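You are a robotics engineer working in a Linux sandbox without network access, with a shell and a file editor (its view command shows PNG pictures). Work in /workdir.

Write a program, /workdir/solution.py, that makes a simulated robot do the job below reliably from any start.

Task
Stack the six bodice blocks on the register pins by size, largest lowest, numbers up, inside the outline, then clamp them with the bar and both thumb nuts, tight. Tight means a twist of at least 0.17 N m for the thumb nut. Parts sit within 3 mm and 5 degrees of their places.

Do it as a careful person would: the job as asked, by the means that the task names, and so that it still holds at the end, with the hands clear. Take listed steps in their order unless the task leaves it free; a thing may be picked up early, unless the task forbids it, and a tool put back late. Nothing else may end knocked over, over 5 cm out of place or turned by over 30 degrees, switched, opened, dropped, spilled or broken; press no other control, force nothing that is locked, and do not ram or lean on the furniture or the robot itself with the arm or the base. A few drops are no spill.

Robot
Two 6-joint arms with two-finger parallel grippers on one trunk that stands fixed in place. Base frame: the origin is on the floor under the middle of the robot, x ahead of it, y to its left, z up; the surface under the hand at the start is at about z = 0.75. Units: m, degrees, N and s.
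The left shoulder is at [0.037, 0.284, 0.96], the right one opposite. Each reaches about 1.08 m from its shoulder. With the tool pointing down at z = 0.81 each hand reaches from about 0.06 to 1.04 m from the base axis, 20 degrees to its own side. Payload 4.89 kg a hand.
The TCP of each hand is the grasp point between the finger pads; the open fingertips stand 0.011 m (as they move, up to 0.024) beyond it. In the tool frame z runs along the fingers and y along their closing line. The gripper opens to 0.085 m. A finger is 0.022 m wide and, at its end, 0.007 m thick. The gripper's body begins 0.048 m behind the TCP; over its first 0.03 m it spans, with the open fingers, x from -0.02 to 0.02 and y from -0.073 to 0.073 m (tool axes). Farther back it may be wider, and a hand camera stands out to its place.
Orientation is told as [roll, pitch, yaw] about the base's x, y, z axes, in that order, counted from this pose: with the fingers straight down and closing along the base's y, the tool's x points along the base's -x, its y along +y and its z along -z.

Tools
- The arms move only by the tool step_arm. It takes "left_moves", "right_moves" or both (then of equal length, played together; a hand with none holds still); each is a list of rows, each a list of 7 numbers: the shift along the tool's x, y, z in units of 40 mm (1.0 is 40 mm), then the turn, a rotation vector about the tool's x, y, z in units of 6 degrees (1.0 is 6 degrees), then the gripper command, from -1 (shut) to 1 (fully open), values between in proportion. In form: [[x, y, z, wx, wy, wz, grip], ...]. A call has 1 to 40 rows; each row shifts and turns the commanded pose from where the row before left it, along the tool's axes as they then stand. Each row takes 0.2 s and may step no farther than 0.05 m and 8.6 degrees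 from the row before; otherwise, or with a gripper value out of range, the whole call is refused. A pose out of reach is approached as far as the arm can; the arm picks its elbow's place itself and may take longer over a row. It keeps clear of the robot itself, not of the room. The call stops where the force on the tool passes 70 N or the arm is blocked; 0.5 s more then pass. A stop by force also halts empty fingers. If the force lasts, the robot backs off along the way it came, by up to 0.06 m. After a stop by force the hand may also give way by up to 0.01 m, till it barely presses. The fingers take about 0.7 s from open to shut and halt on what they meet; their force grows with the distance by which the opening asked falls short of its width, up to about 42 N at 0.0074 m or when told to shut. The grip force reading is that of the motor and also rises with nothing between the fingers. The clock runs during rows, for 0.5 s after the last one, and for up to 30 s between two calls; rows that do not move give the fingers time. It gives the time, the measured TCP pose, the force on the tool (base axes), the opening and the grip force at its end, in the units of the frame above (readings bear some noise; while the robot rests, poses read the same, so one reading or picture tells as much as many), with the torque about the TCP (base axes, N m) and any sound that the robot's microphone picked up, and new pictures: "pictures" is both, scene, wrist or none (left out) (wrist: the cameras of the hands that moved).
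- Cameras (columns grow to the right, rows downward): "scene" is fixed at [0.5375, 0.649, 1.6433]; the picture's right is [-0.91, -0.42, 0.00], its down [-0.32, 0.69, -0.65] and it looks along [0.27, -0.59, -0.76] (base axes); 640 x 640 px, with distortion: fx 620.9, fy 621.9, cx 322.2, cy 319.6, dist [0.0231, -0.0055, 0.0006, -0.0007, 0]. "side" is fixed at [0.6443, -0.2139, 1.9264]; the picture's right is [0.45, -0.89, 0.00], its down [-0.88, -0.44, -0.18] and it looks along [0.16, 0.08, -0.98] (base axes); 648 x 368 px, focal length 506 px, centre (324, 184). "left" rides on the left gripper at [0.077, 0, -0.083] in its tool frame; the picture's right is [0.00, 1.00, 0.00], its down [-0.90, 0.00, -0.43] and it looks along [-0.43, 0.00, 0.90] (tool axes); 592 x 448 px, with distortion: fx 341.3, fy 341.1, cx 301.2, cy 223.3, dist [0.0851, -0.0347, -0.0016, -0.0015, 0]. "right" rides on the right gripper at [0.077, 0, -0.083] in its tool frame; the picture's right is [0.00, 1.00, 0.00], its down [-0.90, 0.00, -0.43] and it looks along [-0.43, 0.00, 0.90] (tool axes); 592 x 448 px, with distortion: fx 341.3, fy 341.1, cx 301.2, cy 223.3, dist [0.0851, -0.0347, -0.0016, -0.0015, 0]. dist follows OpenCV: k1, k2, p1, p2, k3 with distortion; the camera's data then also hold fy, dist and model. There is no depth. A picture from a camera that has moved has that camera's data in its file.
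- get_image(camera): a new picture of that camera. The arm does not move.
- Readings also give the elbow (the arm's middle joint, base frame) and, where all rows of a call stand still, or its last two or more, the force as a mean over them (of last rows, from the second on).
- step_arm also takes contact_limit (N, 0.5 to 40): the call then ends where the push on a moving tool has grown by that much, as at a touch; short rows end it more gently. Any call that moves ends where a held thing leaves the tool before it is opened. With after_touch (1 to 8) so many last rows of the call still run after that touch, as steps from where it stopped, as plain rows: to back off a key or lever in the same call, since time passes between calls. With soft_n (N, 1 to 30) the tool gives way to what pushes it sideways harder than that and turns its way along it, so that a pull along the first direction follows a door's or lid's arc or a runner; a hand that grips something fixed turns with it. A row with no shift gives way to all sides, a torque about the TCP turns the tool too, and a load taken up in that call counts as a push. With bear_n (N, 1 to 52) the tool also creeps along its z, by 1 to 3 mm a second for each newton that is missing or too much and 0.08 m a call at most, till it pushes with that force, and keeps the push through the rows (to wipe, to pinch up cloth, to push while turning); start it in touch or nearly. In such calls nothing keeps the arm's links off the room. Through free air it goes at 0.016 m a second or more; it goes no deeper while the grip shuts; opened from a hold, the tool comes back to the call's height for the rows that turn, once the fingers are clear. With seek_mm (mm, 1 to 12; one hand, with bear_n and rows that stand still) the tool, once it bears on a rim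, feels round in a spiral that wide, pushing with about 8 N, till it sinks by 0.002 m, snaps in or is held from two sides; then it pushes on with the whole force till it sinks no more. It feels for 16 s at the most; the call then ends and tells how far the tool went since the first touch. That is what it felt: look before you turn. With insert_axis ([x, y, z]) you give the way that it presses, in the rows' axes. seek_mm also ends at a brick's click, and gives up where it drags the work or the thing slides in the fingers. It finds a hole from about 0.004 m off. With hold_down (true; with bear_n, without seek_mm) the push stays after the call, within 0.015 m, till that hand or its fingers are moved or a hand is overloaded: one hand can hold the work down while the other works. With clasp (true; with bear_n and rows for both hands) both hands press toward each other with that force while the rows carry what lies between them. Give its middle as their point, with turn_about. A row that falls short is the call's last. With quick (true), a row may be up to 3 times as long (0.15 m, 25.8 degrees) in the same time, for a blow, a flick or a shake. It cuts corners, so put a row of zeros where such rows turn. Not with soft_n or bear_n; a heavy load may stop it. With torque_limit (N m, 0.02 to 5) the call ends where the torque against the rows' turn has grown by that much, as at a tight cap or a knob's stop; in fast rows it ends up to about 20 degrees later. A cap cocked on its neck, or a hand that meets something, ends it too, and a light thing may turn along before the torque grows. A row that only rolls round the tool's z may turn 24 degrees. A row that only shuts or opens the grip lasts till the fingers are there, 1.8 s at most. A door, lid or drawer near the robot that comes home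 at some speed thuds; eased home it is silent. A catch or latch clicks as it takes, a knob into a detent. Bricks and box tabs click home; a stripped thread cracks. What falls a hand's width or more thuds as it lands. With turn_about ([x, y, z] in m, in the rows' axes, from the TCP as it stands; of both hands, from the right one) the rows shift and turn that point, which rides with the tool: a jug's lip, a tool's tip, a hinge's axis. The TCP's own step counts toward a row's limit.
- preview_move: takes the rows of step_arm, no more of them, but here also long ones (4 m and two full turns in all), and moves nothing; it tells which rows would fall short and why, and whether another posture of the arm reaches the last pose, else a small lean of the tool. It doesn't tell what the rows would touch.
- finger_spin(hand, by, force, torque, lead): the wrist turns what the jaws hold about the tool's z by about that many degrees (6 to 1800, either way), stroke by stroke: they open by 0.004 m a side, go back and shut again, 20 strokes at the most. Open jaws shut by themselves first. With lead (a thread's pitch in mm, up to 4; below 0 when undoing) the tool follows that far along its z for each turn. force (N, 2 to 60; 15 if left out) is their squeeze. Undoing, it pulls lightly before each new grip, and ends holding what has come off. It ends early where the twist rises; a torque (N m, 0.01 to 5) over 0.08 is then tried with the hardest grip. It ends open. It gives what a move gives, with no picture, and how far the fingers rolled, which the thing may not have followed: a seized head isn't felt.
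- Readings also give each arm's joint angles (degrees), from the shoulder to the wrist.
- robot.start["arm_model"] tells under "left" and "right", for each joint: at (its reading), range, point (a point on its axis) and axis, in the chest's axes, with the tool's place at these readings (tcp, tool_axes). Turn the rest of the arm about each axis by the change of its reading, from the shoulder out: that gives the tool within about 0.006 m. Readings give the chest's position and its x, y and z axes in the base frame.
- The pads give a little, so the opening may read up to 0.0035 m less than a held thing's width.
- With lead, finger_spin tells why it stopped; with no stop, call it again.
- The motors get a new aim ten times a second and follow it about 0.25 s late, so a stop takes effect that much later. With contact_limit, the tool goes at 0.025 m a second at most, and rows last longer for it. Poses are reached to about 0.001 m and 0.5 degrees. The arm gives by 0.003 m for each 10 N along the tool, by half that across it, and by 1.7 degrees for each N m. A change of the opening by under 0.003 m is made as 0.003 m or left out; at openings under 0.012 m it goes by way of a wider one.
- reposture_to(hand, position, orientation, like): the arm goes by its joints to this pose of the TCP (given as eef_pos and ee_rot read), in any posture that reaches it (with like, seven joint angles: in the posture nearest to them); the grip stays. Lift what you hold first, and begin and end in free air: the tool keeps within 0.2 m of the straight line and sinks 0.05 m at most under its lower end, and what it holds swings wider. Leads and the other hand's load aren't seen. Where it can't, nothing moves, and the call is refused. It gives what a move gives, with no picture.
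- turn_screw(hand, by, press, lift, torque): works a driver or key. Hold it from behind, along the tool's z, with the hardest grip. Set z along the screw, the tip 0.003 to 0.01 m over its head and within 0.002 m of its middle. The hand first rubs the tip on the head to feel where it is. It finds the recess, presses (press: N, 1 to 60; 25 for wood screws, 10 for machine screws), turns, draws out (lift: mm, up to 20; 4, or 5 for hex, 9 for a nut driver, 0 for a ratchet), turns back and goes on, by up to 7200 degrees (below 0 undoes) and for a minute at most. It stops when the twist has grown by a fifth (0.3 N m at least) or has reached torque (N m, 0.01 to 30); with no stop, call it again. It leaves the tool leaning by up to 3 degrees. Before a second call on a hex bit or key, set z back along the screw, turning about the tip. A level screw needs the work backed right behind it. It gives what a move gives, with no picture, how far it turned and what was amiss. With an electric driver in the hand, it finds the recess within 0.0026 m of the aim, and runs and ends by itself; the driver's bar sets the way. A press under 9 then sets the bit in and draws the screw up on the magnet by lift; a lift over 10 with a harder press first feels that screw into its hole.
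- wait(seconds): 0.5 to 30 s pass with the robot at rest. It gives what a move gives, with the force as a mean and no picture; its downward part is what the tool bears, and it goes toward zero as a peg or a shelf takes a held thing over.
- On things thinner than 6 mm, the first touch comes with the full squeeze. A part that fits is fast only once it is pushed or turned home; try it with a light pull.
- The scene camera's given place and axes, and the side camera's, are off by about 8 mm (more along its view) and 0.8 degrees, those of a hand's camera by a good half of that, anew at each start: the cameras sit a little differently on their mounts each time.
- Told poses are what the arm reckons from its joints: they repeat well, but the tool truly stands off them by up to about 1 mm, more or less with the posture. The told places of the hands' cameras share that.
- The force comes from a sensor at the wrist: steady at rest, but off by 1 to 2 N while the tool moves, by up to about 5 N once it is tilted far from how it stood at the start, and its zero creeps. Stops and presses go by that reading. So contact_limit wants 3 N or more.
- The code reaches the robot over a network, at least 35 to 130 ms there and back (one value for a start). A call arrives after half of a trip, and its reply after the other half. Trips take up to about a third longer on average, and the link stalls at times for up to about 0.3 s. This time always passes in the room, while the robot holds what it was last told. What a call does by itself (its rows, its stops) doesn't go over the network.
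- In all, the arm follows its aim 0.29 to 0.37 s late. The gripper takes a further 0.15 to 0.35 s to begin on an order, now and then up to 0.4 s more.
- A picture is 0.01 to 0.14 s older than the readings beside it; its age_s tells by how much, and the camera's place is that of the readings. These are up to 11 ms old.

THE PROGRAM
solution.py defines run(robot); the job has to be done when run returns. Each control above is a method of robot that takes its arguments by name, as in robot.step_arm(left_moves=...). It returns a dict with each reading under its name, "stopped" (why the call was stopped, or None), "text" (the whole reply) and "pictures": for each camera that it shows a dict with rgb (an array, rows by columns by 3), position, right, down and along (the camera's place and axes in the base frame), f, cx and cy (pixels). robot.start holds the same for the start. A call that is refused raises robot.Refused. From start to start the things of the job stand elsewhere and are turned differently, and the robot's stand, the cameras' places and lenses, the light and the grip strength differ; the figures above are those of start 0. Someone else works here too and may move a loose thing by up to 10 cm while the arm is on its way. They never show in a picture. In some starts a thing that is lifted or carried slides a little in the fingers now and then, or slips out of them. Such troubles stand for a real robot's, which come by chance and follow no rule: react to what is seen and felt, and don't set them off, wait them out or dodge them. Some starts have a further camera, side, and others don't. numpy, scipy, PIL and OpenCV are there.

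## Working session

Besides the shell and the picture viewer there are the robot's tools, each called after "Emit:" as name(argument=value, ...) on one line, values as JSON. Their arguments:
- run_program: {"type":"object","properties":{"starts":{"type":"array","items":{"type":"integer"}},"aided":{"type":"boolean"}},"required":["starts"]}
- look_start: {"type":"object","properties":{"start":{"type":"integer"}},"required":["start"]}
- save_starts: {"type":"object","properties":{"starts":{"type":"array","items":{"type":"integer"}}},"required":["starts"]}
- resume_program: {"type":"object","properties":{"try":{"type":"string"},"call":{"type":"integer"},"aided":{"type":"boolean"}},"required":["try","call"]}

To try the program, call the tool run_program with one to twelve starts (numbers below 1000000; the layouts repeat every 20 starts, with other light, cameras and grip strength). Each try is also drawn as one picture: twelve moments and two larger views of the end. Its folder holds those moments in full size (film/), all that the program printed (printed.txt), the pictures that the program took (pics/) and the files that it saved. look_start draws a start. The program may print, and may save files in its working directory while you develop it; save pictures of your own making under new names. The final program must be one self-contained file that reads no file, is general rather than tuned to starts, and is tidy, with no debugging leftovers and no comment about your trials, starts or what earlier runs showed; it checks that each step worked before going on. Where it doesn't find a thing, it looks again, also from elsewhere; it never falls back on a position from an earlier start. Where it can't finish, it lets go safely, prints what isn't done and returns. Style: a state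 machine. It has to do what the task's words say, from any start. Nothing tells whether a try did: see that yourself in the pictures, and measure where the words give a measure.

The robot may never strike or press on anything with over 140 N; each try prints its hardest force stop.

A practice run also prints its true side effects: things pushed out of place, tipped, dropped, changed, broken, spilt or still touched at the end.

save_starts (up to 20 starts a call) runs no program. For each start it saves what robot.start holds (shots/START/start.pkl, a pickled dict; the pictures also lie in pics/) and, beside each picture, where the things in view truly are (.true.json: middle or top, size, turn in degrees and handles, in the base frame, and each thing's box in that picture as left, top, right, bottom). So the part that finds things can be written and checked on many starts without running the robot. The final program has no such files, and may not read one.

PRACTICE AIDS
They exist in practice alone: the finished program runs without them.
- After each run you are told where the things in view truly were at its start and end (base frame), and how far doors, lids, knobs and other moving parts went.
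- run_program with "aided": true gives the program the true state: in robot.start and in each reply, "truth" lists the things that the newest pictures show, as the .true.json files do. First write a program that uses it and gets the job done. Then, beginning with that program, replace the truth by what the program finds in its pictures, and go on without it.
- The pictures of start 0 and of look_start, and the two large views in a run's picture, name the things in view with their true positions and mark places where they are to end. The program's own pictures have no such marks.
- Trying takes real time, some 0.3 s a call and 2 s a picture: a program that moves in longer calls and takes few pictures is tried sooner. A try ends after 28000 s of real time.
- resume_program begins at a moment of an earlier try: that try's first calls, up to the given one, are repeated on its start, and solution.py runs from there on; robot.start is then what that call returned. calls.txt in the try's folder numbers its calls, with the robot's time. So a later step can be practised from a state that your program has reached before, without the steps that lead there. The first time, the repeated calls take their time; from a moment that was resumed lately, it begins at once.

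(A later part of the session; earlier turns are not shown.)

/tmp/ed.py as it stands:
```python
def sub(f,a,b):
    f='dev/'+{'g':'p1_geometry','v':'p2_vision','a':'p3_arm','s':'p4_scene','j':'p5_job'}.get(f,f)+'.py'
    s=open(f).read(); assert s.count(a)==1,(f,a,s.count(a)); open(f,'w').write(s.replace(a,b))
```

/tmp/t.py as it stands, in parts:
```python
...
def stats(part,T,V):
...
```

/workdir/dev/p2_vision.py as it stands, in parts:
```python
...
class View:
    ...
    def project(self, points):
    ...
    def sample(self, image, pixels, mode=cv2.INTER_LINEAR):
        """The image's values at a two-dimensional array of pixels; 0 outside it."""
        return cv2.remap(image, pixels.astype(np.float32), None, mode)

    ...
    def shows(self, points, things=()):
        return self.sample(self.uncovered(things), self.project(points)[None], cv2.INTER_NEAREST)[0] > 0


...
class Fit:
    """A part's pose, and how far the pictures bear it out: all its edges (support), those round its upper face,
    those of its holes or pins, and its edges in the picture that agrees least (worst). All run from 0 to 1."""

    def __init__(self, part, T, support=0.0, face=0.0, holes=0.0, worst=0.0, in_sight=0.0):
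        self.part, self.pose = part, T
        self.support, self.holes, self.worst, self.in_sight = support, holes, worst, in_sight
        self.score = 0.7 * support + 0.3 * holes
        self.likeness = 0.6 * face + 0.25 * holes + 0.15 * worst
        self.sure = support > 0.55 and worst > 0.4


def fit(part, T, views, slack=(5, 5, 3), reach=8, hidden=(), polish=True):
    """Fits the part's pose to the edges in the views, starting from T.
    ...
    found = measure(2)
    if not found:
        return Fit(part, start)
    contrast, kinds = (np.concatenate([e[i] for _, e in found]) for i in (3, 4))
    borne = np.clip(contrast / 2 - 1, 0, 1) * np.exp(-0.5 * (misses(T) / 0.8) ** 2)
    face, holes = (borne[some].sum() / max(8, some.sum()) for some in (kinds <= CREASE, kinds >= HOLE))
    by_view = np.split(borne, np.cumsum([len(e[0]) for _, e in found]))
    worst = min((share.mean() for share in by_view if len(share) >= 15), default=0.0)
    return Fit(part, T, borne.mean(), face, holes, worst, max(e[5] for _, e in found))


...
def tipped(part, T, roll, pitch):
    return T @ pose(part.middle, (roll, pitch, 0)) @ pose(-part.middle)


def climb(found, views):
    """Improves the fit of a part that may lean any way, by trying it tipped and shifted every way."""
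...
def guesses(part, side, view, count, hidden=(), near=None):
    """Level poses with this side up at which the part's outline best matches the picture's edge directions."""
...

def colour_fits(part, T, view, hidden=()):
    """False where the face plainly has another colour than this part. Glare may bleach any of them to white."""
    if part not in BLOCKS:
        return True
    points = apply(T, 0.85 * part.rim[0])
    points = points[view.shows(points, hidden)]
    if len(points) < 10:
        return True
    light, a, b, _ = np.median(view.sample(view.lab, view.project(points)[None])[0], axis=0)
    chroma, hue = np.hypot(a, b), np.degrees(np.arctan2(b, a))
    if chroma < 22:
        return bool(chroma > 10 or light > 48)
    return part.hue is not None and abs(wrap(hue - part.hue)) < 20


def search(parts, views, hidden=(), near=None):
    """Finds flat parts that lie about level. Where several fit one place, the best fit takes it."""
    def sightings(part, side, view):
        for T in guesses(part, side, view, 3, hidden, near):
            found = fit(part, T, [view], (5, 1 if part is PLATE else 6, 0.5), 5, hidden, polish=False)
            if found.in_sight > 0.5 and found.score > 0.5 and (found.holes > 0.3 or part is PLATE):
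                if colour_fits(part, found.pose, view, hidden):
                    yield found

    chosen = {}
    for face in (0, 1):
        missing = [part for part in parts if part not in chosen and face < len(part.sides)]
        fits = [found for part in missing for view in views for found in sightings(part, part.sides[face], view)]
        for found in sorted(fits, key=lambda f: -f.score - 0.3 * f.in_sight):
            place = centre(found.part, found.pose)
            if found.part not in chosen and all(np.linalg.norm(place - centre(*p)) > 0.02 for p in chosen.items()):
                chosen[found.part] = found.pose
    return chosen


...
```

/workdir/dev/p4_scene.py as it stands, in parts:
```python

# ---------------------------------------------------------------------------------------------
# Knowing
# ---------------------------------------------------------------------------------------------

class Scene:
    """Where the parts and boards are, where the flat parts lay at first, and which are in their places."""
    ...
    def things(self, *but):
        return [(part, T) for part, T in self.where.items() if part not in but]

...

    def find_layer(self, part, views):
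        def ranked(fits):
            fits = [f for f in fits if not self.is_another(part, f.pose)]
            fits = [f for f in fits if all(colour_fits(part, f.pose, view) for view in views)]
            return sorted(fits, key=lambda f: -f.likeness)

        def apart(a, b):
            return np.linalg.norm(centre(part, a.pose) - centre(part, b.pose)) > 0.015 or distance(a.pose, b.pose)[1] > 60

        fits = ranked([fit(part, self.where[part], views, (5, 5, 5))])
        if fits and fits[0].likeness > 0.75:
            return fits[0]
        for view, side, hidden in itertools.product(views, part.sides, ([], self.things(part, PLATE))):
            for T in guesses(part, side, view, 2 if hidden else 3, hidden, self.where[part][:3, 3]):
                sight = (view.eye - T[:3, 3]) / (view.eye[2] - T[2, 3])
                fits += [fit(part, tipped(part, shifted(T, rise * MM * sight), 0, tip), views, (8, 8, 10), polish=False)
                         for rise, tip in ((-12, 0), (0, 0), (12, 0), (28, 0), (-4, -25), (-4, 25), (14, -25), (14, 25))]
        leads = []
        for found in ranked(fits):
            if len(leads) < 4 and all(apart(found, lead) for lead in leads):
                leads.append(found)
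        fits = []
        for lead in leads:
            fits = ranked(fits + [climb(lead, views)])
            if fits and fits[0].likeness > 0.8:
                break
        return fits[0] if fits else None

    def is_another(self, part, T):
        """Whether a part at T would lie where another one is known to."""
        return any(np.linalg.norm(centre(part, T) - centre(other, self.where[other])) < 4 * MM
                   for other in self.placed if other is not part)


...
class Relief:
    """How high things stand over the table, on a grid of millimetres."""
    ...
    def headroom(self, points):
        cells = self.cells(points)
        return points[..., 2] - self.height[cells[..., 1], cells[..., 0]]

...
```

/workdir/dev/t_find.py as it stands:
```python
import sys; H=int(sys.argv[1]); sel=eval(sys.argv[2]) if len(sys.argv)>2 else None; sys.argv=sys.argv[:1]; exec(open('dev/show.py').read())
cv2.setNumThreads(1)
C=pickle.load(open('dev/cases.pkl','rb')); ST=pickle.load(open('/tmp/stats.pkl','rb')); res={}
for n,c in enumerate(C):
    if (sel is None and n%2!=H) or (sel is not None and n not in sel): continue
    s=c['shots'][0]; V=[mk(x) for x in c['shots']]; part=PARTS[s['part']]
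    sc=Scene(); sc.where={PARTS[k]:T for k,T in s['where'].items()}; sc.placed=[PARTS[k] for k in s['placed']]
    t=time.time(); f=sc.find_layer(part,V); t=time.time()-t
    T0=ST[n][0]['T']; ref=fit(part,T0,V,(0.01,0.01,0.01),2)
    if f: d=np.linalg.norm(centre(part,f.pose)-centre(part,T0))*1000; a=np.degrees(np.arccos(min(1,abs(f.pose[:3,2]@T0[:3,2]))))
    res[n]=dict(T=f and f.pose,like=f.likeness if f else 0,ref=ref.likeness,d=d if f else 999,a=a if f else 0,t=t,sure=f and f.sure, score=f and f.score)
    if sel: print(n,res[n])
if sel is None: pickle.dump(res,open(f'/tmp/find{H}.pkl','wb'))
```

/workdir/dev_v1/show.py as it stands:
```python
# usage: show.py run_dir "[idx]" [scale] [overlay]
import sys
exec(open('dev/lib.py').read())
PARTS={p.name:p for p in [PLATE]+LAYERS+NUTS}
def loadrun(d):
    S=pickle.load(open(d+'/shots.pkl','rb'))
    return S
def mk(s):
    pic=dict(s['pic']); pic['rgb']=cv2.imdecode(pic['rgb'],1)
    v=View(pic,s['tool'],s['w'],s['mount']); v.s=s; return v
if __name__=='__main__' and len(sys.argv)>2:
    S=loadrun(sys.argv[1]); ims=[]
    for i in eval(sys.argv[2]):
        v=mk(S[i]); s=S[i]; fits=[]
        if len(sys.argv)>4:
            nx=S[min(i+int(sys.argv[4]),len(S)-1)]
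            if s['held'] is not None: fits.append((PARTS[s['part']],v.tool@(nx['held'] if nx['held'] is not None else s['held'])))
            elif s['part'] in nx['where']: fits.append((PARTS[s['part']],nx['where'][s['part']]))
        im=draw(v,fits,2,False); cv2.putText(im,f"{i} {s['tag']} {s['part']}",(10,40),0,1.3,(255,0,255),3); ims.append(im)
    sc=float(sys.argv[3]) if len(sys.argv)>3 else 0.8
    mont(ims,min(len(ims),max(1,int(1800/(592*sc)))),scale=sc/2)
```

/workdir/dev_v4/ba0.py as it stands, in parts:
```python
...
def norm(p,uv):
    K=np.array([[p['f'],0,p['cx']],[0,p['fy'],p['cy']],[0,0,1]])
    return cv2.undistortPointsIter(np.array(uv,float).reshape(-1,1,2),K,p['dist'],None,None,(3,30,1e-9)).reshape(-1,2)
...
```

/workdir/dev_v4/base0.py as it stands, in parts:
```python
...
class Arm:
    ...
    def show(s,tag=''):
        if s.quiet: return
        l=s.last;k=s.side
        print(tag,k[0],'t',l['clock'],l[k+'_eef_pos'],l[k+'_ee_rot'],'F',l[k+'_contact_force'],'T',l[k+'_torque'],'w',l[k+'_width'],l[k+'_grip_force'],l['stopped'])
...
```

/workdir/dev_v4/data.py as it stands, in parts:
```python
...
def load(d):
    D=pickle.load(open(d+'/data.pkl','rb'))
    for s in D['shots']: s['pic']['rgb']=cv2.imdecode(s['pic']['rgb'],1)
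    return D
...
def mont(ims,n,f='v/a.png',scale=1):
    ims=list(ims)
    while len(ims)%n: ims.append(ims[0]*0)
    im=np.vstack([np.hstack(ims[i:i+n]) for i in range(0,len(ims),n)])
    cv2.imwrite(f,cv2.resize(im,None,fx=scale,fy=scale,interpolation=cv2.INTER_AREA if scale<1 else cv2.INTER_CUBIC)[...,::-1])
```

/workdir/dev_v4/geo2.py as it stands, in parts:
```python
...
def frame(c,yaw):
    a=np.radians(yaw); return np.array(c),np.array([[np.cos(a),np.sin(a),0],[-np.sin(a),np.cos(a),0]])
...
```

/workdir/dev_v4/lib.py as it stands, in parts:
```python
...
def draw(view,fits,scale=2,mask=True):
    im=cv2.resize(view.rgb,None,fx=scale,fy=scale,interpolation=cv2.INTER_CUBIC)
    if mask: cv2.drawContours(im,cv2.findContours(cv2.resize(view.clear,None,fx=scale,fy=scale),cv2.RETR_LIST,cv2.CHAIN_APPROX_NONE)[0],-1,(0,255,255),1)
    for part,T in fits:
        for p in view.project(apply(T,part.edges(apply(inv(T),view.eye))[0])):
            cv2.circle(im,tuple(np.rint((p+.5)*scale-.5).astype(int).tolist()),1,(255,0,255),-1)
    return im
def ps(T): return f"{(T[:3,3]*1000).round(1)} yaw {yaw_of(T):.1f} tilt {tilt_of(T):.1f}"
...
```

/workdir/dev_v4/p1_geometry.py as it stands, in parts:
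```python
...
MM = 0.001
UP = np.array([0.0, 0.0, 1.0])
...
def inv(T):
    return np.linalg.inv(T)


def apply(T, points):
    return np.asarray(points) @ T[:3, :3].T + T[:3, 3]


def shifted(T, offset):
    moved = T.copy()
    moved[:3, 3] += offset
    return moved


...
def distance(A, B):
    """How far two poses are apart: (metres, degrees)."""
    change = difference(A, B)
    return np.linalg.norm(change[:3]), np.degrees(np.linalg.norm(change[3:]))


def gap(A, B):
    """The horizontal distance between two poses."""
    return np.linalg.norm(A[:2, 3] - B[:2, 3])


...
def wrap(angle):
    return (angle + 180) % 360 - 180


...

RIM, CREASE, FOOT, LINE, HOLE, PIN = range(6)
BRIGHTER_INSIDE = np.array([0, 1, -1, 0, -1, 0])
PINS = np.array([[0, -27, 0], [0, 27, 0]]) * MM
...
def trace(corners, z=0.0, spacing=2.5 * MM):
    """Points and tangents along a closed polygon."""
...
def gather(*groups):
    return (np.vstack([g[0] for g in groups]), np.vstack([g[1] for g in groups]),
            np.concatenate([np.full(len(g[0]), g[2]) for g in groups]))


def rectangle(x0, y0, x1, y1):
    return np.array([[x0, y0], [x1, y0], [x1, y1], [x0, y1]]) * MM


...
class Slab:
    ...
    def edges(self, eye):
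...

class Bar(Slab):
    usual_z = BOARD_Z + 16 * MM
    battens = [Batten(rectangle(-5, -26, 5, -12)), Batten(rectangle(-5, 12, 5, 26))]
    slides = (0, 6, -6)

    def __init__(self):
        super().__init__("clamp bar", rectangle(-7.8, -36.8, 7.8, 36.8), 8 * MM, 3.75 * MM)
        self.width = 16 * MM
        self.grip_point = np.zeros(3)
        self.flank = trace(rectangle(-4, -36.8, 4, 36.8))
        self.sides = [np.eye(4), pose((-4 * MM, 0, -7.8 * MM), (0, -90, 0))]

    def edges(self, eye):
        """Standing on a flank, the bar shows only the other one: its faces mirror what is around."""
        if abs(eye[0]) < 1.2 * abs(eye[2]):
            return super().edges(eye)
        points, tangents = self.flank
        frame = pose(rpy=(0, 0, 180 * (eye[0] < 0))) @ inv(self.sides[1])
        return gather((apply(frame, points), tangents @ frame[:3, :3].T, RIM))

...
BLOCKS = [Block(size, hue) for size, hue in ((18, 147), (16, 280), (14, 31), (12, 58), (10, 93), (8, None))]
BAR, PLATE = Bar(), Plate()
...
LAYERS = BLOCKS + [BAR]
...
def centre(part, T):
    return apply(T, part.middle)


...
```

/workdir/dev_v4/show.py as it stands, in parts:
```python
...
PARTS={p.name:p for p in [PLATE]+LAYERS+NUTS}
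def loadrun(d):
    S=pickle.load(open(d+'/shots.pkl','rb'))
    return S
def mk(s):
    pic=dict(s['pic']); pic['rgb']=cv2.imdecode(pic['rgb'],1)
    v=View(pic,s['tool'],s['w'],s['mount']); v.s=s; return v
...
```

View /workdir/v/a.png

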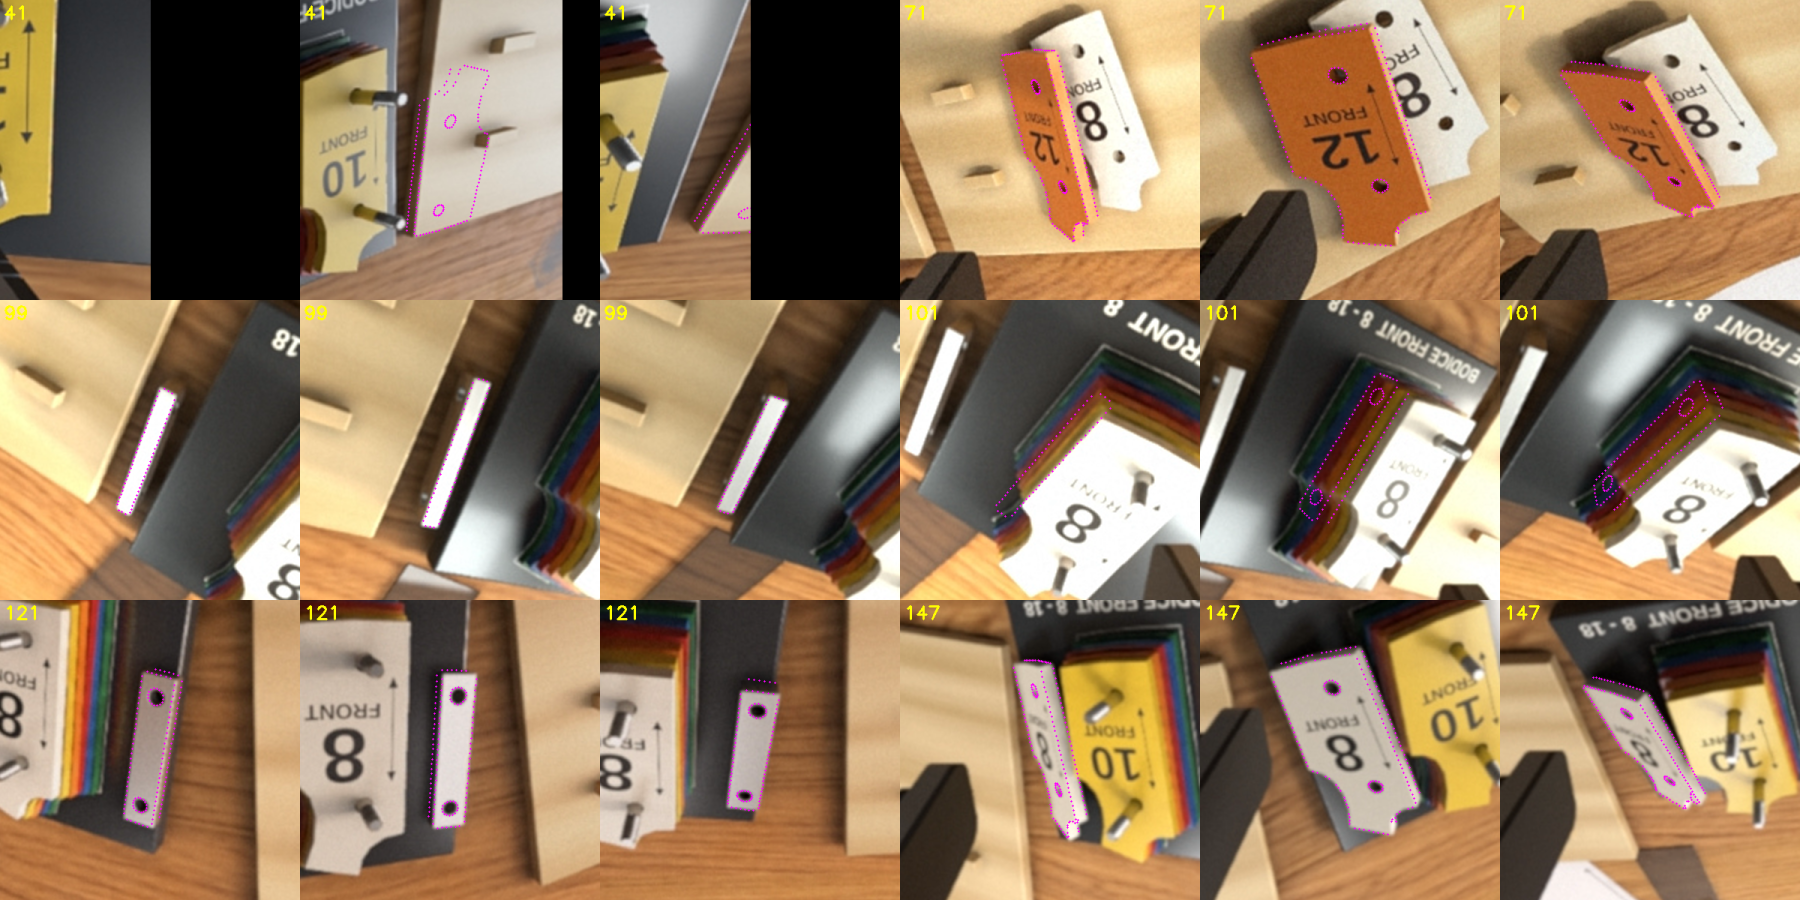

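```bash
cd /workdir && cat > /tmp/e2.py <<'EOF'
exec(open('/tmp/ed.py').read())
s=open('dev/p4_scene.py').read()
a=s.index('    def find_layer(self'); b=s.index('''

# ---------------------------------------------------------------------------------------------
# Planning''')
new='''    def find_layer(self, part, views):
        """The likeliest fit of a flat part near its last place, or None."""
        last = self.where[part]
        stack = Relief(last[:3, 3], [(other, self.where[other]) for other in [PLATE] + self.placed])

        def possible(found):
            buried = stack.headroom(apply(found.pose, part.rim[0] + part.middle * UP)) < -1 * MM
            return buried.mean() < 0.3 and sum(not colour_fits(part, found.pose, view) for view in views) < 2

        def ranked(fits):
            return sorted(filter(possible, fits), key=lambda f: -f.likeness)

        def apart(A, B):
            return np.linalg.norm(centre(part, A) - centre(part, B)) > 0.015 or distance(A, B)[1] > 60

        fits = ranked([fit(part, last, views, (5, 5, 5))])
        if fits and fits[0].likeness > 0.75:
            return fits[0]
        for view, side, hidden in itertools.product(views, part.sides, ([], self.things(part, PLATE))):
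            for T in guesses(part, side, view, 2 if hidden else 3, hidden, last[:3, 3]):
                sight = (view.eye - T[:3, 3]) / (view.eye[2] - T[2, 3])
                for rise, tip in ((-12, 0), (0, 0), (12, 0), (28, 0), (-4, -25), (-4, 25), (14, -25), (14, 25)):
                    start = tipped(part, shifted(T, rise * MM * sight), 0, tip)
                    fits.append(fit(part, start, views, (8, 8, 10), polish=False))
        leads, best = [], []
        for found in ranked(fits):
            if len(leads) < 4 and all(apart(found.pose, T) for T in leads):
                leads.append(found.pose)
                best = ranked(best + [climb(found, views)])
                if best and best[0].likeness > 0.8:
                    break
        return best[0] if best else None
'''
open('dev/p4_scene.py','w').write(s[:a]+new+s[b:])
EOF
python3 /tmp/e2.py; cat > dev/t_false.py <<'EOF'
# looks for a part that is not there
import sys; H=int(sys.argv[1]); sys.argv=sys.argv[:1]; exec(open('dev/show.py').read())
cv2.setNumThreads(1)
C=pickle.load(open('dev/cases.pkl','rb')); rng=np.random.default_rng(H); out=[]
for n,c in enumerate(C):
    if n%4!=H: continue
    s=c['shots'][0]; V=[mk(x) for x in c['shots']]; here=s['where'][s['part']]
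    sc=Scene(); sc.where={PARTS[k]:T for k,T in s['where'].items()}; sc.placed=[PARTS[k] for k in s['placed']]
    opts=[p for p in LAYERS if p.name!=s['part'] and p not in sc.placed and p in sc.where and gap(sc.where[p],here)>0.22]
    opts=[p for p in opts if p is BAR or p is BLOCKS[5]] or opts
    if not opts: continue
    part=opts[rng.integers(len(opts))]; true=sc.where[part]; sc.where[part]=here
    f=sc.find_layer(part,V)
    if f: out.append((round(f.likeness,2),n,part.name,s['part'],ps(f.pose),'fromtrue %.0f'%(1000*gap(f.pose,true)),'w %.2f h %.2f vis %.2f'%(f.worst,f.holes,f.in_sight)))
for o in sorted(out,reverse=True)[:8]: print(*o)
print(len(out))
EOF
export OMP_NUM_THREADS=1 OPENBLAS_NUM_THREADS=1; python3 dev/t_find.py 0 '[99,100,101,156]' | grep -o "^[0-9]* \|'like'.*" ; (timeout 500 python3 dev/t_false.py 0 & timeout 500 python3 dev/t_false.py 1; wait)
```

```text
99 
 
 
 
'like': np.float64(0.6001439612396413), 'ref': np.float64(0.5843813241582642), 'd': np.float64(0.6223360265124229), 'a': np.float64(4.6148389919001245), 't': 7.025183916091919, 'sure': np.True_, 'score': np.float64(0.573714975684083)}
100 
 
 
 
'like': np.float64(0.7101027513206786), 'ref': np.float64(0.7089523463454972), 'd': np.float64(0.3154617580445476), 'a': np.float64(2.4149820636318156), 't': 6.0718255043029785, 'sure': np.True_, 'score': np.float64(0.6637897170782348)}
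101 
 
 
 
'like': np.float64(0.5855570364833077), 'ref': np.float64(0.5729256629349674), 'd': np.float64(100.21247174485728), 'a': np.float64(80.05585976865572), 't': 5.910378456115723, 'sure': np.False_, 'score': np.float64(0.38448095377189384)}
156 
 
 
 
'like': np.float64(0.8764672656183616), 'ref': np.float64(0.8764756765907833), 'd': np.float64(0.039917929459828236), 'a': np.float64(0.019429623624006243), 't': 4.736717700958252, 'sure': np.True_, 'score': np.float64(0.8268550109833278)}
0.67 21 clamp bar block 12 [706.9  46.5 791.5] yaw 84.7 tilt 11.3 fromtrue 234 w 0.54 h 0.50 vis 1.00
0.66 77 clamp bar block 16 [694.6 -40.9 768.9] yaw 164.2 tilt 117.1 fromtrue 473 w 0.88 h 0.00 vis 1.00
0.65 81 clamp bar block 12 [805.  -58.3 766.5] yaw 32.1 tilt 91.8 fromtrue 496 w 0.61 h 0.29 vis 1.00
0.6 13 clamp bar block 12 [804.1  59.3 787.6] yaw 79.6 tilt 70.9 fromtrue 230 w 0.48 h 0.34 vis 1.00
0.6 1 clamp bar block 12 [749.3 117.4 772.2] yaw 177.4 tilt 28.4 fromtrue 179 w 0.44 h 0.24 vis 1.00
0.59 109 clamp bar block 16 [851.1 298.2 760.2] yaw 94.3 tilt 10.2 fromtrue 119 w 0.38 h 0.10 vis 1.00
0.58 61 clamp bar block 8 [720.5 157.2 758.3] yaw -26.0 tilt 103.0 fromtrue 184 w 0.77 h 0.00 vis 1.00
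0.58 5 clamp bar block 12 [792.3  60.1 782.5] yaw 79.5 tilt 72.9 fromtrue 228 w 0.45 h 0.36 vis 1.00
30
0.79 80 clamp bar block 14 [782.3 184.3 780.9] yaw -90.7 tilt 171.1 fromtrue 254 w 0.77 h 0.45 vis 1.00
0.69 136 clamp bar block 16 [930.2 179.2 769.4] yaw 102.6 tilt 31.4 fromtrue 167 w 0.92 h 0.00 vis 1.00
0.64 108 clamp bar block 16 [849.8 295.9 764.4] yaw 93.8 tilt 52.5 fromtrue 120 w 0.40 h 0.29 vis 1.00
0.63 84 clamp bar block 8 [683.8 -26.8 768.4] yaw 11.9 tilt 53.9 fromtrue 460 w 0.84 h 0.00 vis 1.00
0.61 140 clamp bar block 12 [749.  114.8 772.2] yaw 177.6 tilt 27.4 fromtrue 183 w 0.44 h 0.25 vis 1.00
0.6 72 clamp bar block 12 [ 808.5 -139.   761.4] yaw 90.6 tilt 19.8 fromtrue 593 w 0.44 h 0.19 vis 1.00
0.59 60 clamp bar block 10 [664.1 162.8 755. ] yaw -56.5 tilt 107.0 fromtrue 143 w 0.74 h 0.00 vis 0.92
0.59 20 clamp bar block 14 [ 577.8 -165.8  776. ] yaw 12.6 tilt 16.4 fromtrue 456 w 0.43 h 0.02 vis 0.85
29
```

```bash
cd /workdir && cat > /tmp/e3.py <<'EOF'
exec(open('/tmp/ed.py').read())
sub('g','''RIM, CREASE, FOOT, LINE, HOLE, PIN = range(6)
BRIGHTER_INSIDE = np.array([0, 1, -1, 0, -1, 0])''','''RIM, CREASE, FOOT, LINE, HOLE, PIN, END = range(7)
BRIGHTER_INSIDE = np.array([0, 1, -1, 0, -1, 0, 0])''')
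sub('g','''        self.flank = trace(rectangle(-4, -36.8, 4, 36.8))''','''        self.flank = trace(rectangle(-4, -36.8, 4, 36.8), spacing=1.9 * MM)''')
sub('g','''        return gather((apply(frame, points), tangents @ frame[:3, :3].T, RIM))''','''        return apply(frame, points), tangents @ frame[:3, :3].T, np.where(abs(tangents[:, 0]) > 0.5, END, RIM)''')
sub('v','those of its holes or pins, and','those of its holes, pins or ends, and')
EOF
python3 /tmp/e3.py; sed -i 's/^opts=.*//; s/^    opts=\[p for p in opts if p is BAR or p is BLOCKS\[5\]\] or opts/    opts=[p for p in opts if p is BAR] if H<2 else [p for p in opts if p is not BAR]/' dev/t_false.py
export OMP_NUM_THREADS=1 OPENBLAS_NUM_THREADS=1; python3 - <<'EOF'
import pickle
C=pickle.load(open('dev/cases.pkl','rb')); print([n for n,c in enumerate(C) if c['shots'][0]['part']=='clamp bar'])
EOF
sed -i "s/    if sel: print(n,res\[n\])/    if sel: print(n,f and ps(f.pose),'like %.2f ref %.2f d %.0f a %.0f'%tuple(res[n][k] for k in ('like','ref','d','a')),f and 'h %.2f w %.2f'%(f.holes,f.worst))/" dev/t_find.py
(timeout 500 python3 dev/t_false.py 0 > /tmp/o0; python3 dev/t_find.py 0 '[26,97,98,99,100,101,120]' >> /tmp/o0) & timeout 500 python3 dev/t_false.py 1 > /tmp/o1; wait; cat /tmp/o0 /tmp/o1
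```

```text
[17, 25, 26, 27, 28, 29, 44, 66, 85, 98, 99, 100, 101, 102, 120, 121, 122, 123, 124]
0.84 136 clamp bar block 16 [930.6 178.4 770.3] yaw 104.4 tilt 29.8 fromtrue 168 w 0.92 h 0.46 vis 1.00
0.82 80 clamp bar block 14 [784.2 188.3 792.8] yaw 82.9 tilt 26.8 fromtrue 250 w 0.85 h 0.62 vis 1.00
0.79 84 clamp bar block 8 [683.9 -17.1 770.3] yaw 22.2 tilt 53.4 fromtrue 450 w 0.81 h 0.74 vis 1.00
0.73 60 clamp bar block 10 [663.6 163.  755. ] yaw -56.0 tilt 108.9 fromtrue 142 w 0.78 h 0.44 vis 0.94
0.68 24 clamp bar block 8 [ 566.9 -160.4  766.1] yaw 167.2 tilt 120.8 fromtrue 453 w 0.41 h 0.07 vis 0.74
0.65 140 clamp bar block 12 [812.2   7.2 758.6] yaw -97.8 tilt 122.9 fromtrue 282 w 0.69 h 0.34 vis 1.00
0.65 64 clamp bar block 8 [688.6 158.5 759.5] yaw -85.4 tilt 116.8 fromtrue 161 w 0.56 h 0.41 vis 1.00
0.64 20 clamp bar block 14 [ 584.1 -131.8  789.3] yaw -14.1 tilt 59.8 fromtrue 421 w 0.38 h 0.06 vis 0.81
19
26 [746.7 170.2 758.1] yaw 91.2 tilt 5.1 like 0.80 ref 0.73 d 1 a 7 h 0.62 w 0.64
97 [854.9  67.2 769. ] yaw -91.1 tilt 27.9 like 0.92 ref 0.91 d 0 a 0 h 0.93 w 0.91
98 [803.6  57.  758.2] yaw 90.3 tilt 86.8 like 0.93 ref 0.93 d 0 a 1 h 0.88 w 0.93
99 [804.1  57.8 758.3] yaw -93.9 tilt 94.8 like 0.82 ref 0.80 d 1 a 4 h 0.92 w 0.71
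100 [803.8  56.7 758.1] yaw 92.6 tilt 84.3 like 0.94 ref 0.94 d 0 a 2 h 0.93 w 0.94
101 [803.4  57.8 759.1] yaw -89.6 tilt 98.2 like 0.80 ref 0.79 d 0 a 1 h 0.90 w 0.59
120 [853.8 245.7 774.1] yaw 80.9 tilt 2.4 like 0.68 ref 0.53 d 37 a 59 h 0.55 w 0.50
0.79 77 clamp bar block 16 [694.4 -42.6 769. ] yaw 167.8 tilt 116.2 fromtrue 475 w 0.87 h 0.41 vis 1.00
0.74 61 clamp bar block 8 [721.5 156.  759.1] yaw -19.4 tilt 102.1 fromtrue 186 w 0.75 h 0.56 vis 1.00
0.7 13 clamp bar block 12 [843.7 125.4 800.1] yaw 108.6 tilt 47.9 fromtrue 185 w 0.75 h 0.67 vis 0.50
0.66 57 clamp bar block 14 [694.3 160.2 758.6] yaw -79.5 tilt 121.2 fromtrue 164 w 0.57 h 0.50 vis 1.00
0.66 5 clamp bar block 12 [805.5 157.6 758.9] yaw -111.4 tilt 98.6 fromtrue 130 w 0.54 h 0.63 vis 1.00
0.65 73 clamp bar block 12 [760.8 -22.3 757.5] yaw 106.9 tilt 87.7 fromtrue 468 w 0.68 h 0.43 vis 1.00
0.65 21 clamp bar block 12 [709.5  51.7 783.2] yaw -96.2 tilt 101.0 fromtrue 229 w 0.47 h 0.44 vis 1.00
0.63 69 clamp bar block 16 [756.3 355.8 761.6] yaw -85.0 tilt 116.5 fromtrue 120 w 0.69 h 0.36 vis 1.00
19
```

```bash
cd /workdir && cat > /tmp/vf.py <<'EOF'
import sys; sys.argv=sys.argv[:1]; exec(open('dev/show.py').read())
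C=pickle.load(open('dev/cases.pkl','rb')); ims=[]
for n in [136,80,84,60,77,61]:
    c=C[n]; s=c['shots'][0]; V=[mk(x) for x in c['shots']]
    sc=Scene(); sc.where={PARTS[k]:T for k,T in s['where'].items()}; sc.placed=[PARTS[k] for k in s['placed']]
    sc.where[BAR]=s['where'][s['part']]; T=sc.find_layer(BAR,V).pose; part=BAR
    for v in V:
        im=draw(v,[(part,T)],2,False); p=np.clip((v.project(centre(part,T))*2).astype(int),0,[1183,895]); im=cv2.copyMakeBorder(im,400,400,400,400,0); h=200
        im=im[p[1]+400-h:p[1]+400+h,p[0]+400-h:p[0]+400+h].copy(); cv2.putText(im,str(n),(5,25),0,0.8,(255,255,0),2); ims.append(im)
mont(ims,6,scale=0.7)
EOF
python3 /tmp/vf.py
```

```text
(no output)
```

View /workdir/v/a.png

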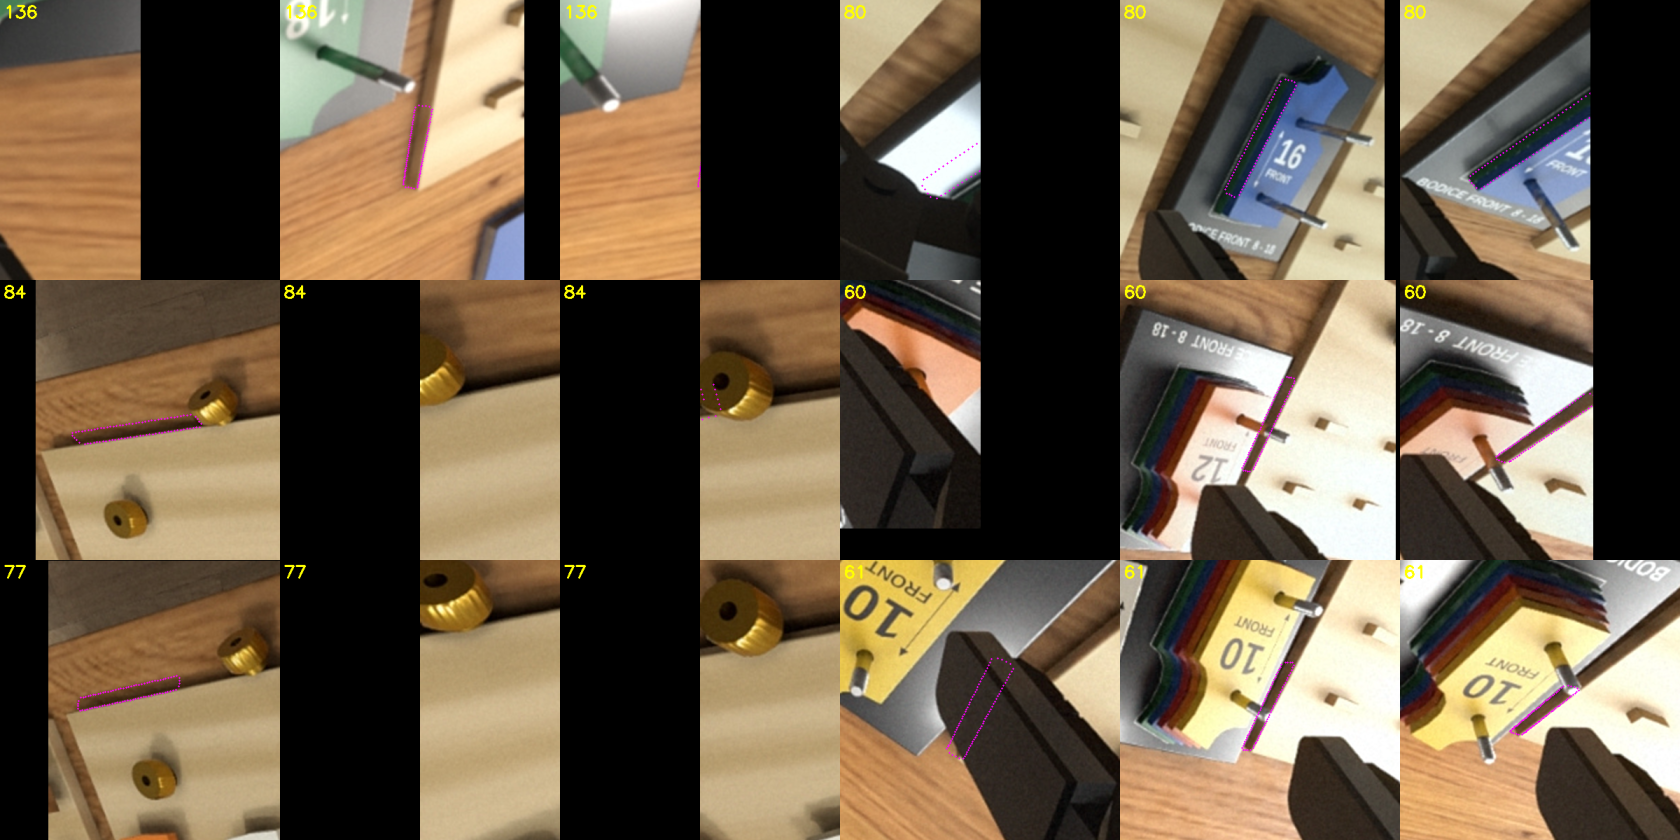

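```bash
cd /workdir && cat > /tmp/e4.py <<'EOF'
exec(open('/tmp/ed.py').read())
s=open('dev/p2_vision.py').read()
a=s.index('def colour_fits('); b=s.index('def search(')
new='''def face_colour(part, T, view, hidden=()):
    """The lightness, chroma and hue of the face that a flat part at T turns to the camera. None if it is hidden."""
    points, _, kinds = part.edges(apply(inv(T), view.eye))
    points = points[kinds <= CREASE]
    points = apply(T, 0.7 * points + 0.3 * points.mean(axis=0))
    points = points[view.shows(points, hidden)]
    if len(points) < 10:
        return None
    light, a, b, _ = np.median(view.sample(view.lab, view.project(points)[None])[0], axis=0)
    return light, np.hypot(a, b), np.degrees(np.arctan2(b, a))


def colour_fits(part, T, view, hidden=()):
    """False where the face plainly has another colour than this part. Glare may bleach any of them to white."""
    colour = part in LAYERS and face_colour(part, T, view, hidden)
    if not colour:
        return True
    light, chroma, hue = colour
    if chroma < 22:
        return chroma > 10 or light > 48
    return part.hue is not None and abs(wrap(hue - part.hue)) < 20


'''
open('dev/p2_vision.py','w').write(s[:a]+new+s[b:])
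sub('g','''class Bar(Slab):
''','''class Bar(Slab):
    hue = None
''')
EOF
python3 /tmp/e4.py; cat > /tmp/col.py <<'EOF'
import sys; sys.argv=sys.argv[:1]; exec(open('dev/show.py').read())
C=pickle.load(open('dev/cases.pkl','rb')); R={**pickle.load(open('/tmp/find0.pkl','rb')),**pickle.load(open('/tmp/find1.pkl','rb'))}; ST=pickle.load(open('/tmp/stats.pkl','rb'))
for n,c in enumerate(C):
    part=PARTS[c['shots'][0]['part']]; V=[mk(x) for x in c['shots']]; T=R[n]['T'] if n not in (101,156) else ST[n][0]['T']
    ok=[bool(colour_fits(part,T,v)) for v in V]
    if n!=41 and (part is BAR or not all(ok)): print(n,part.name,[np.round(face_colour(part,T,v) or 0).tolist() for v in V],ok)
# bar in the sweeps, at home
out=[]
for run in sorted(glob.glob('runs/025_*')+glob.glob('runs/022_*')):
    try: S=loadrun(run)
    except Exception: continue
    idx=[i for i,s in enumerate(S) if s['tag']=='find' and s['part']=='clamp bar']
    if not idx: continue
    T=S[idx[2]+1]['where']['clamp bar']; print(run,[np.round(face_colour(BAR,T,mk(S[i])) or 0).tolist() for i in idx[:3]])
EOF
python3 /tmp/col.py
```

```text
17 clamp bar [[84.0, 7.0, 68.0], [92.0, 5.0, 53.0], [91.0, 4.0, 44.0]] [True, True, True]
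25 clamp bar [[78.0, 7.0, 76.0], [100.0, 0.0, 105.0], [98.0, 1.0, 84.0]] [True, True, True]
26 clamp bar [[71.0, 8.0, 72.0], [100.0, 0.0, 114.0], [91.0, 5.0, 82.0]] [True, True, True]
27 clamp bar [[76.0, 6.0, 77.0], [100.0, 0.0, 114.0], [96.0, 2.0, 83.0]] [True, True, True]
28 clamp bar [[77.0, 6.0, 80.0], [99.0, 0.0, 86.0], [94.0, 2.0, 80.0]] [True, True, True]
29 clamp bar [[75.0, 7.0, 74.0], [99.0, 0.0, 92.0], [93.0, 5.0, 83.0]] [True, True, True]
44 clamp bar [[48.0, 2.0, 80.0], [46.0, 0.0, -104.0], [53.0, 1.0, 91.0]] [True, False, True]
66 clamp bar [[51.0, 4.0, 81.0], [80.0, 2.0, -129.0], [93.0, 3.0, -118.0]] [True, True, True]
85 clamp bar [[63.0, 2.0, 65.0], [44.0, 5.0, 78.0], [75.0, 3.0, 80.0]] [True, False, True]
98 clamp bar [[53.0, 6.0, 79.0], [77.0, 3.0, 90.0], [86.0, 3.0, 89.0]] [True, True, True]
99 clamp bar [[99.0, 0.0, 107.0], [97.0, 1.0, 107.0], [87.0, 4.0, 117.0]] [True, True, True]
100 clamp bar [[53.0, 6.0, 80.0], [77.0, 4.0, 88.0], [84.0, 3.0, 89.0]] [True, True, True]
101 clamp bar [[98.0, 1.0, 90.0], [94.0, 2.0, 103.0], [89.0, 4.0, 114.0]] [True, True, True]
102 clamp bar [[56.0, 6.0, 80.0], [73.0, 3.0, 87.0], [89.0, 3.0, 91.0]] [True, True, True]
120 clamp bar [[62.0, 10.0, 57.0], [87.0, 4.0, 52.0], [86.0, 5.0, 52.0]] [True, True, True]
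121 clamp bar [[62.0, 8.0, 55.0], [88.0, 4.0, 50.0], [72.0, 5.0, 55.0]] [True, True, True]
122 clamp bar [[66.0, 9.0, 58.0], [93.0, 4.0, 51.0], [75.0, 5.0, 56.0]] [True, True, True]
123 clamp bar [[62.0, 8.0, 54.0], [97.0, 4.0, 55.0], [75.0, 5.0, 52.0]] [True, True, True]
124 clamp bar [[68.0, 9.0, 56.0], [98.0, 3.0, 62.0], [76.0, 5.0, 57.0]] [True, True, True]
156 block 12 [[93.0, 24.0, 91.0], [85.0, 37.0, 72.0], [79.0, 47.0, 65.0]] [False, True, True]
runs/022_start101 [[96.0, 11.0, 99.0], [100.0, 0.0, 124.0], [99.0, 5.0, 99.0]]
runs/022_start114 [[70.0, 5.0, 103.0], [92.0, 2.0, 79.0], [86.0, 4.0, 104.0]]
runs/022_start116 [[66.0, 2.0, 86.0], [87.0, 0.0, -28.0], [89.0, 1.0, 87.0]]
runs/022_start118 [[78.0, 5.0, 74.0], [94.0, 1.0, 30.0], [87.0, 4.0, 71.0]]
runs/022_start120 [[98.0, 8.0, 96.0], [100.0, 1.0, 98.0], [100.0, 1.0, 104.0]]
runs/022_start122 [[70.0, 2.0, 77.0], [100.0, 0.0, 166.0], [77.0, 2.0, 88.0]]
runs/022_start124 [[82.0, 8.0, 85.0], [89.0, 4.0, 71.0], [81.0, 6.0, 82.0]]
runs/022_start125 [[94.0, 8.0, 86.0], [93.0, 9.0, 84.0], [100.0, 1.0, 111.0]]
runs/022_start127 [[66.0, 4.0, 67.0], [99.0, 2.0, -157.0], [85.0, 5.0, 73.0]]
runs/022_start128 [[75.0, 5.0, 100.0], [100.0, 0.0, 171.0], [93.0, 3.0, 105.0]]
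runs/022_start129 [[75.0, 1.0, 106.0], [97.0, 2.0, 77.0], [90.0, 1.0, 136.0]]
runs/022_start130 [[64.0, 7.0, 89.0], [95.0, 5.0, 89.0], [72.0, 8.0, 90.0]]
runs/025_start124 [[78.0, 7.0, 83.0], [92.0, 5.0, 73.0], [82.0, 6.0, 82.0]]
runs/025_start130 [[58.0, 7.0, 89.0], [93.0, 5.0, 88.0], [77.0, 8.0, 90.0]]
runs/025_start141 [[87.0, 6.0, 98.0], [97.0, 2.0, 113.0], [89.0, 5.0, 99.0]]
runs/025_start143 [[72.0, 1.0, -91.0], [93.0, 1.0, -116.0], [84.0, 1.0, -128.0]]
runs/025_start151 [[72.0, 2.0, 76.0], [85.0, 2.0, 81.0], [79.0, 1.0, 75.0]]
runs/025_start152 [[82.0, 6.0, 80.0], [99.0, 0.0, -150.0], [95.0, 4.0, 84.0]]
runs/025_start153 [[90.0, 1.0, -60.0], [100.0, 0.0, 111.0], [99.0, 0.0, 109.0]]
runs/025_start154 [[100.0, 0.0, 140.0], [100.0, 0.0, 103.0], [100.0, 1.0, 104.0]]
runs/025_start155 [[93.0, 6.0, 58.0], [95.0, 5.0, 61.0], [99.0, 2.0, 104.0]]
runs/025_start157 [[80.0, 9.0, 68.0], [98.0, 4.0, 94.0], [100.0, 1.0, 108.0]]
runs/025_start159 [[82.0, 6.0, -93.0], [94.0, 3.0, -90.0], [90.0, 5.0, -95.0]]
```

```bash
cd /workdir && cat > /tmp/e5.py <<'EOF'
exec(open('/tmp/ed.py').read())
sub('v','''        return chroma > 10 or light > 48
''','''        return light > 40 if part.hue is None else chroma > 10 or light > 48
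''')
sub('v','''holes=0.0, worst=0.0, in_sight=0.0):
        self.part, self.pose = part, T
        self.support, self.holes, self.worst, self.in_sight = support, holes, worst, in_sight
        self.score = 0.7 * support + 0.3 * holes
        self.likeness = 0.6 * face + 0.25 * holes + 0.15 * worst
''','''holes=0.0, worst=0.0, shares=(0.0,)):
        """shares tells how much of the part each picture shows."""
        self.part, self.pose = part, T
        self.support, self.holes, self.worst, self.in_sight = support, holes, worst, max(shares)
        self.score = 0.7 * support + 0.3 * holes
        self.likeness = (0.6 * face + 0.25 * holes + 0.15 * worst) * min(1.0, 0.4 + 0.7 * np.mean(shares))
''')
sub('v','''    return Fit(part, T, borne.mean(), face, holes, worst, max(e[5] for _, e in found))''','''    shares = [e[5] for _, e in found] + [0.0] * (len(views) - len(found))
    return Fit(part, T, borne.mean(), face, holes, worst, shares)''')
EOF
python3 /tmp/e5.py; export OMP_NUM_THREADS=1 OPENBLAS_NUM_THREADS=1
(python3 dev/t_false.py 0; python3 dev/t_false.py 2) > /tmp/o0 & (python3 dev/t_false.py 1;  python3 dev/t_false.py 3) > /tmp/o1; wait; cat /tmp/o0 /tmp/o1
```

```text
0.54 56 clamp bar block 14 [855.6 -44.9 781.2] yaw 8.7 tilt 87.1 fromtrue 424 w 0.51 h 0.35 vis 1.00
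0.54 52 clamp bar block 14 [971.1 152.2 776.8] yaw 170.9 tilt 28.2 fromtrue 378 w 0.27 h 0.68 vis 0.99
0.52 136 clamp bar block 16 [928.1 177.8 771. ] yaw 100.9 tilt 28.9 fromtrue 167 w 0.92 h 0.46 vis 1.00
0.51 140 clamp bar block 12 [746.3  96.9 773. ] yaw -6.8 tilt 112.6 fromtrue 201 w 0.45 h 0.32 vis 1.00
0.51 84 clamp bar block 8 [690.1 -18.5 765.4] yaw -157.9 tilt 126.6 fromtrue 451 w 0.81 h 0.74 vis 1.00
0.48 108 clamp bar block 16 [859.7 278.3 764.6] yaw -95.8 tilt 97.9 fromtrue 140 w 0.57 h 0.30 vis 1.00
0.47 116 clamp bar block 10 [764.4 212.9 774.1] yaw -15.6 tilt 106.9 fromtrue 171 w 0.39 h 0.55 vis 1.00
0.47 88 clamp bar block 16 [931.2   1.7 780.3] yaw 87.8 tilt 80.6 fromtrue 412 w 0.17 h 0.62 vis 1.00
18
0.69 78 block 10 block 14 [819.3  17.2 772.5] yaw -86.7 tilt 2.5 fromtrue 552 w 0.49 h 0.81 vis 0.81
0.65 10 block 10 block 16 [ 796.9 -131.3  772.5] yaw -87.6 tilt 2.7 fromtrue 554 w 0.47 h 0.67 vis 1.00
0.6 2 block 10 block 12 [ 817.  -132.3  773.3] yaw -87.2 tilt 3.0 fromtrue 567 w 0.49 h 0.93 vis 0.94
0.56 138 block 10 block 14 [ 864.6 -137.4  770.9] yaw -97.8 tilt 1.6 fromtrue 571 w 0.47 h 0.43 vis 1.00
0.55 54 block 12 block 16 [ 666.7 -132.5  768.6] yaw -86.8 tilt 2.0 fromtrue 93 w 0.53 h 0.08 vis 1.00
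0.54 70 block 12 block 14 [770.2  15.9 767.3] yaw -87.9 tilt 2.3 fromtrue 92 w 0.53 h 0.24 vis 1.00
0.51 74 block 10 block 12 [768.1  19.3 770.8] yaw -84.8 tilt 7.8 fromtrue 556 w 0.43 h 0.52 vis 1.00
0.51 34 block 12 block 16 [718.3  10.5 768. ] yaw -87.9 tilt 2.9 fromtrue 92 w 0.46 h 0.22 vis 1.00
25
0.6 61 clamp bar block 8 [716.8 160.6 755.9] yaw -60.7 tilt 106.0 fromtrue 179 w 0.73 h 0.56 vis 1.00
0.59 97 clamp bar block 8 [996.7 -12.8 772.7] yaw 95.0 tilt 7.5 fromtrue 465 w 0.36 h 0.16 vis 1.00
0.59 41 clamp bar block 8 [918.6  78.1 758.1] yaw 97.5 tilt 74.6 fromtrue 453 w 0.54 h 0.43 vis 1.00
0.58 21 clamp bar block 12 [908.8 -79.6 766. ] yaw 95.8 tilt 49.7 fromtrue 425 w 0.30 h 0.10 vis 1.00
0.56 81 clamp bar block 12 [801.2  39.5 766.1] yaw -30.5 tilt 100.7 fromtrue 399 w 0.56 h 0.19 vis 1.00
0.55 89 clamp bar block 14 [941.8   3.2 781.5] yaw 44.3 tilt 81.2 fromtrue 417 w 0.34 h 0.62 vis 1.00
0.55 49 clamp bar block 14 [967.9 165.7 782.4] yaw 174.8 tilt 32.0 fromtrue 366 w 0.32 h 0.59 vis 1.00
0.54 93 clamp bar block 8 [965.8   0.  776.9] yaw 56.3 tilt 77.2 fromtrue 435 w 0.36 h 0.49 vis 1.00
17
0.76 151 block 10 block 16 [669.  -31.7 771.6] yaw -87.1 tilt 2.5 fromtrue 570 w 0.57 h 0.80 vis 1.00
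0.67 79 block 10 block 14 [819.   17.1 772.4] yaw -88.9 tilt 3.7 fromtrue 552 w 0.36 h 0.85 vis 0.90
0.64 75 block 10 block 12 [766.9  19.5 773.7] yaw -83.6 tilt 4.4 fromtrue 556 w 0.50 h 0.69 vis 1.00
0.59 3 block 10 block 12 [ 818.2 -132.2  772.9] yaw -87.1 tilt 3.5 fromtrue 567 w 0.55 h 0.82 vis 1.00
0.58 135 block 14 block 16 [797.8 152.5 763. ] yaw -87.8 tilt 142.9 fromtrue 141 w 0.15 h 0.55 vis 1.00
0.53 87 block 12 block 16 [769.1 -84.  766.5] yaw -87.2 tilt 1.9 fromtrue 92 w 0.46 h 0.10 vis 1.00
0.53 71 block 10 block 12 [767.3  19.5 769.2] yaw -84.3 tilt 2.4 fromtrue 555 w 0.48 h 0.32 vis 1.00
0.52 35 block 12 block 16 [718.3  10.3 767.9] yaw -88.0 tilt 2.9 fromtrue 92 w 0.48 h 0.25 vis 1.00
26
```

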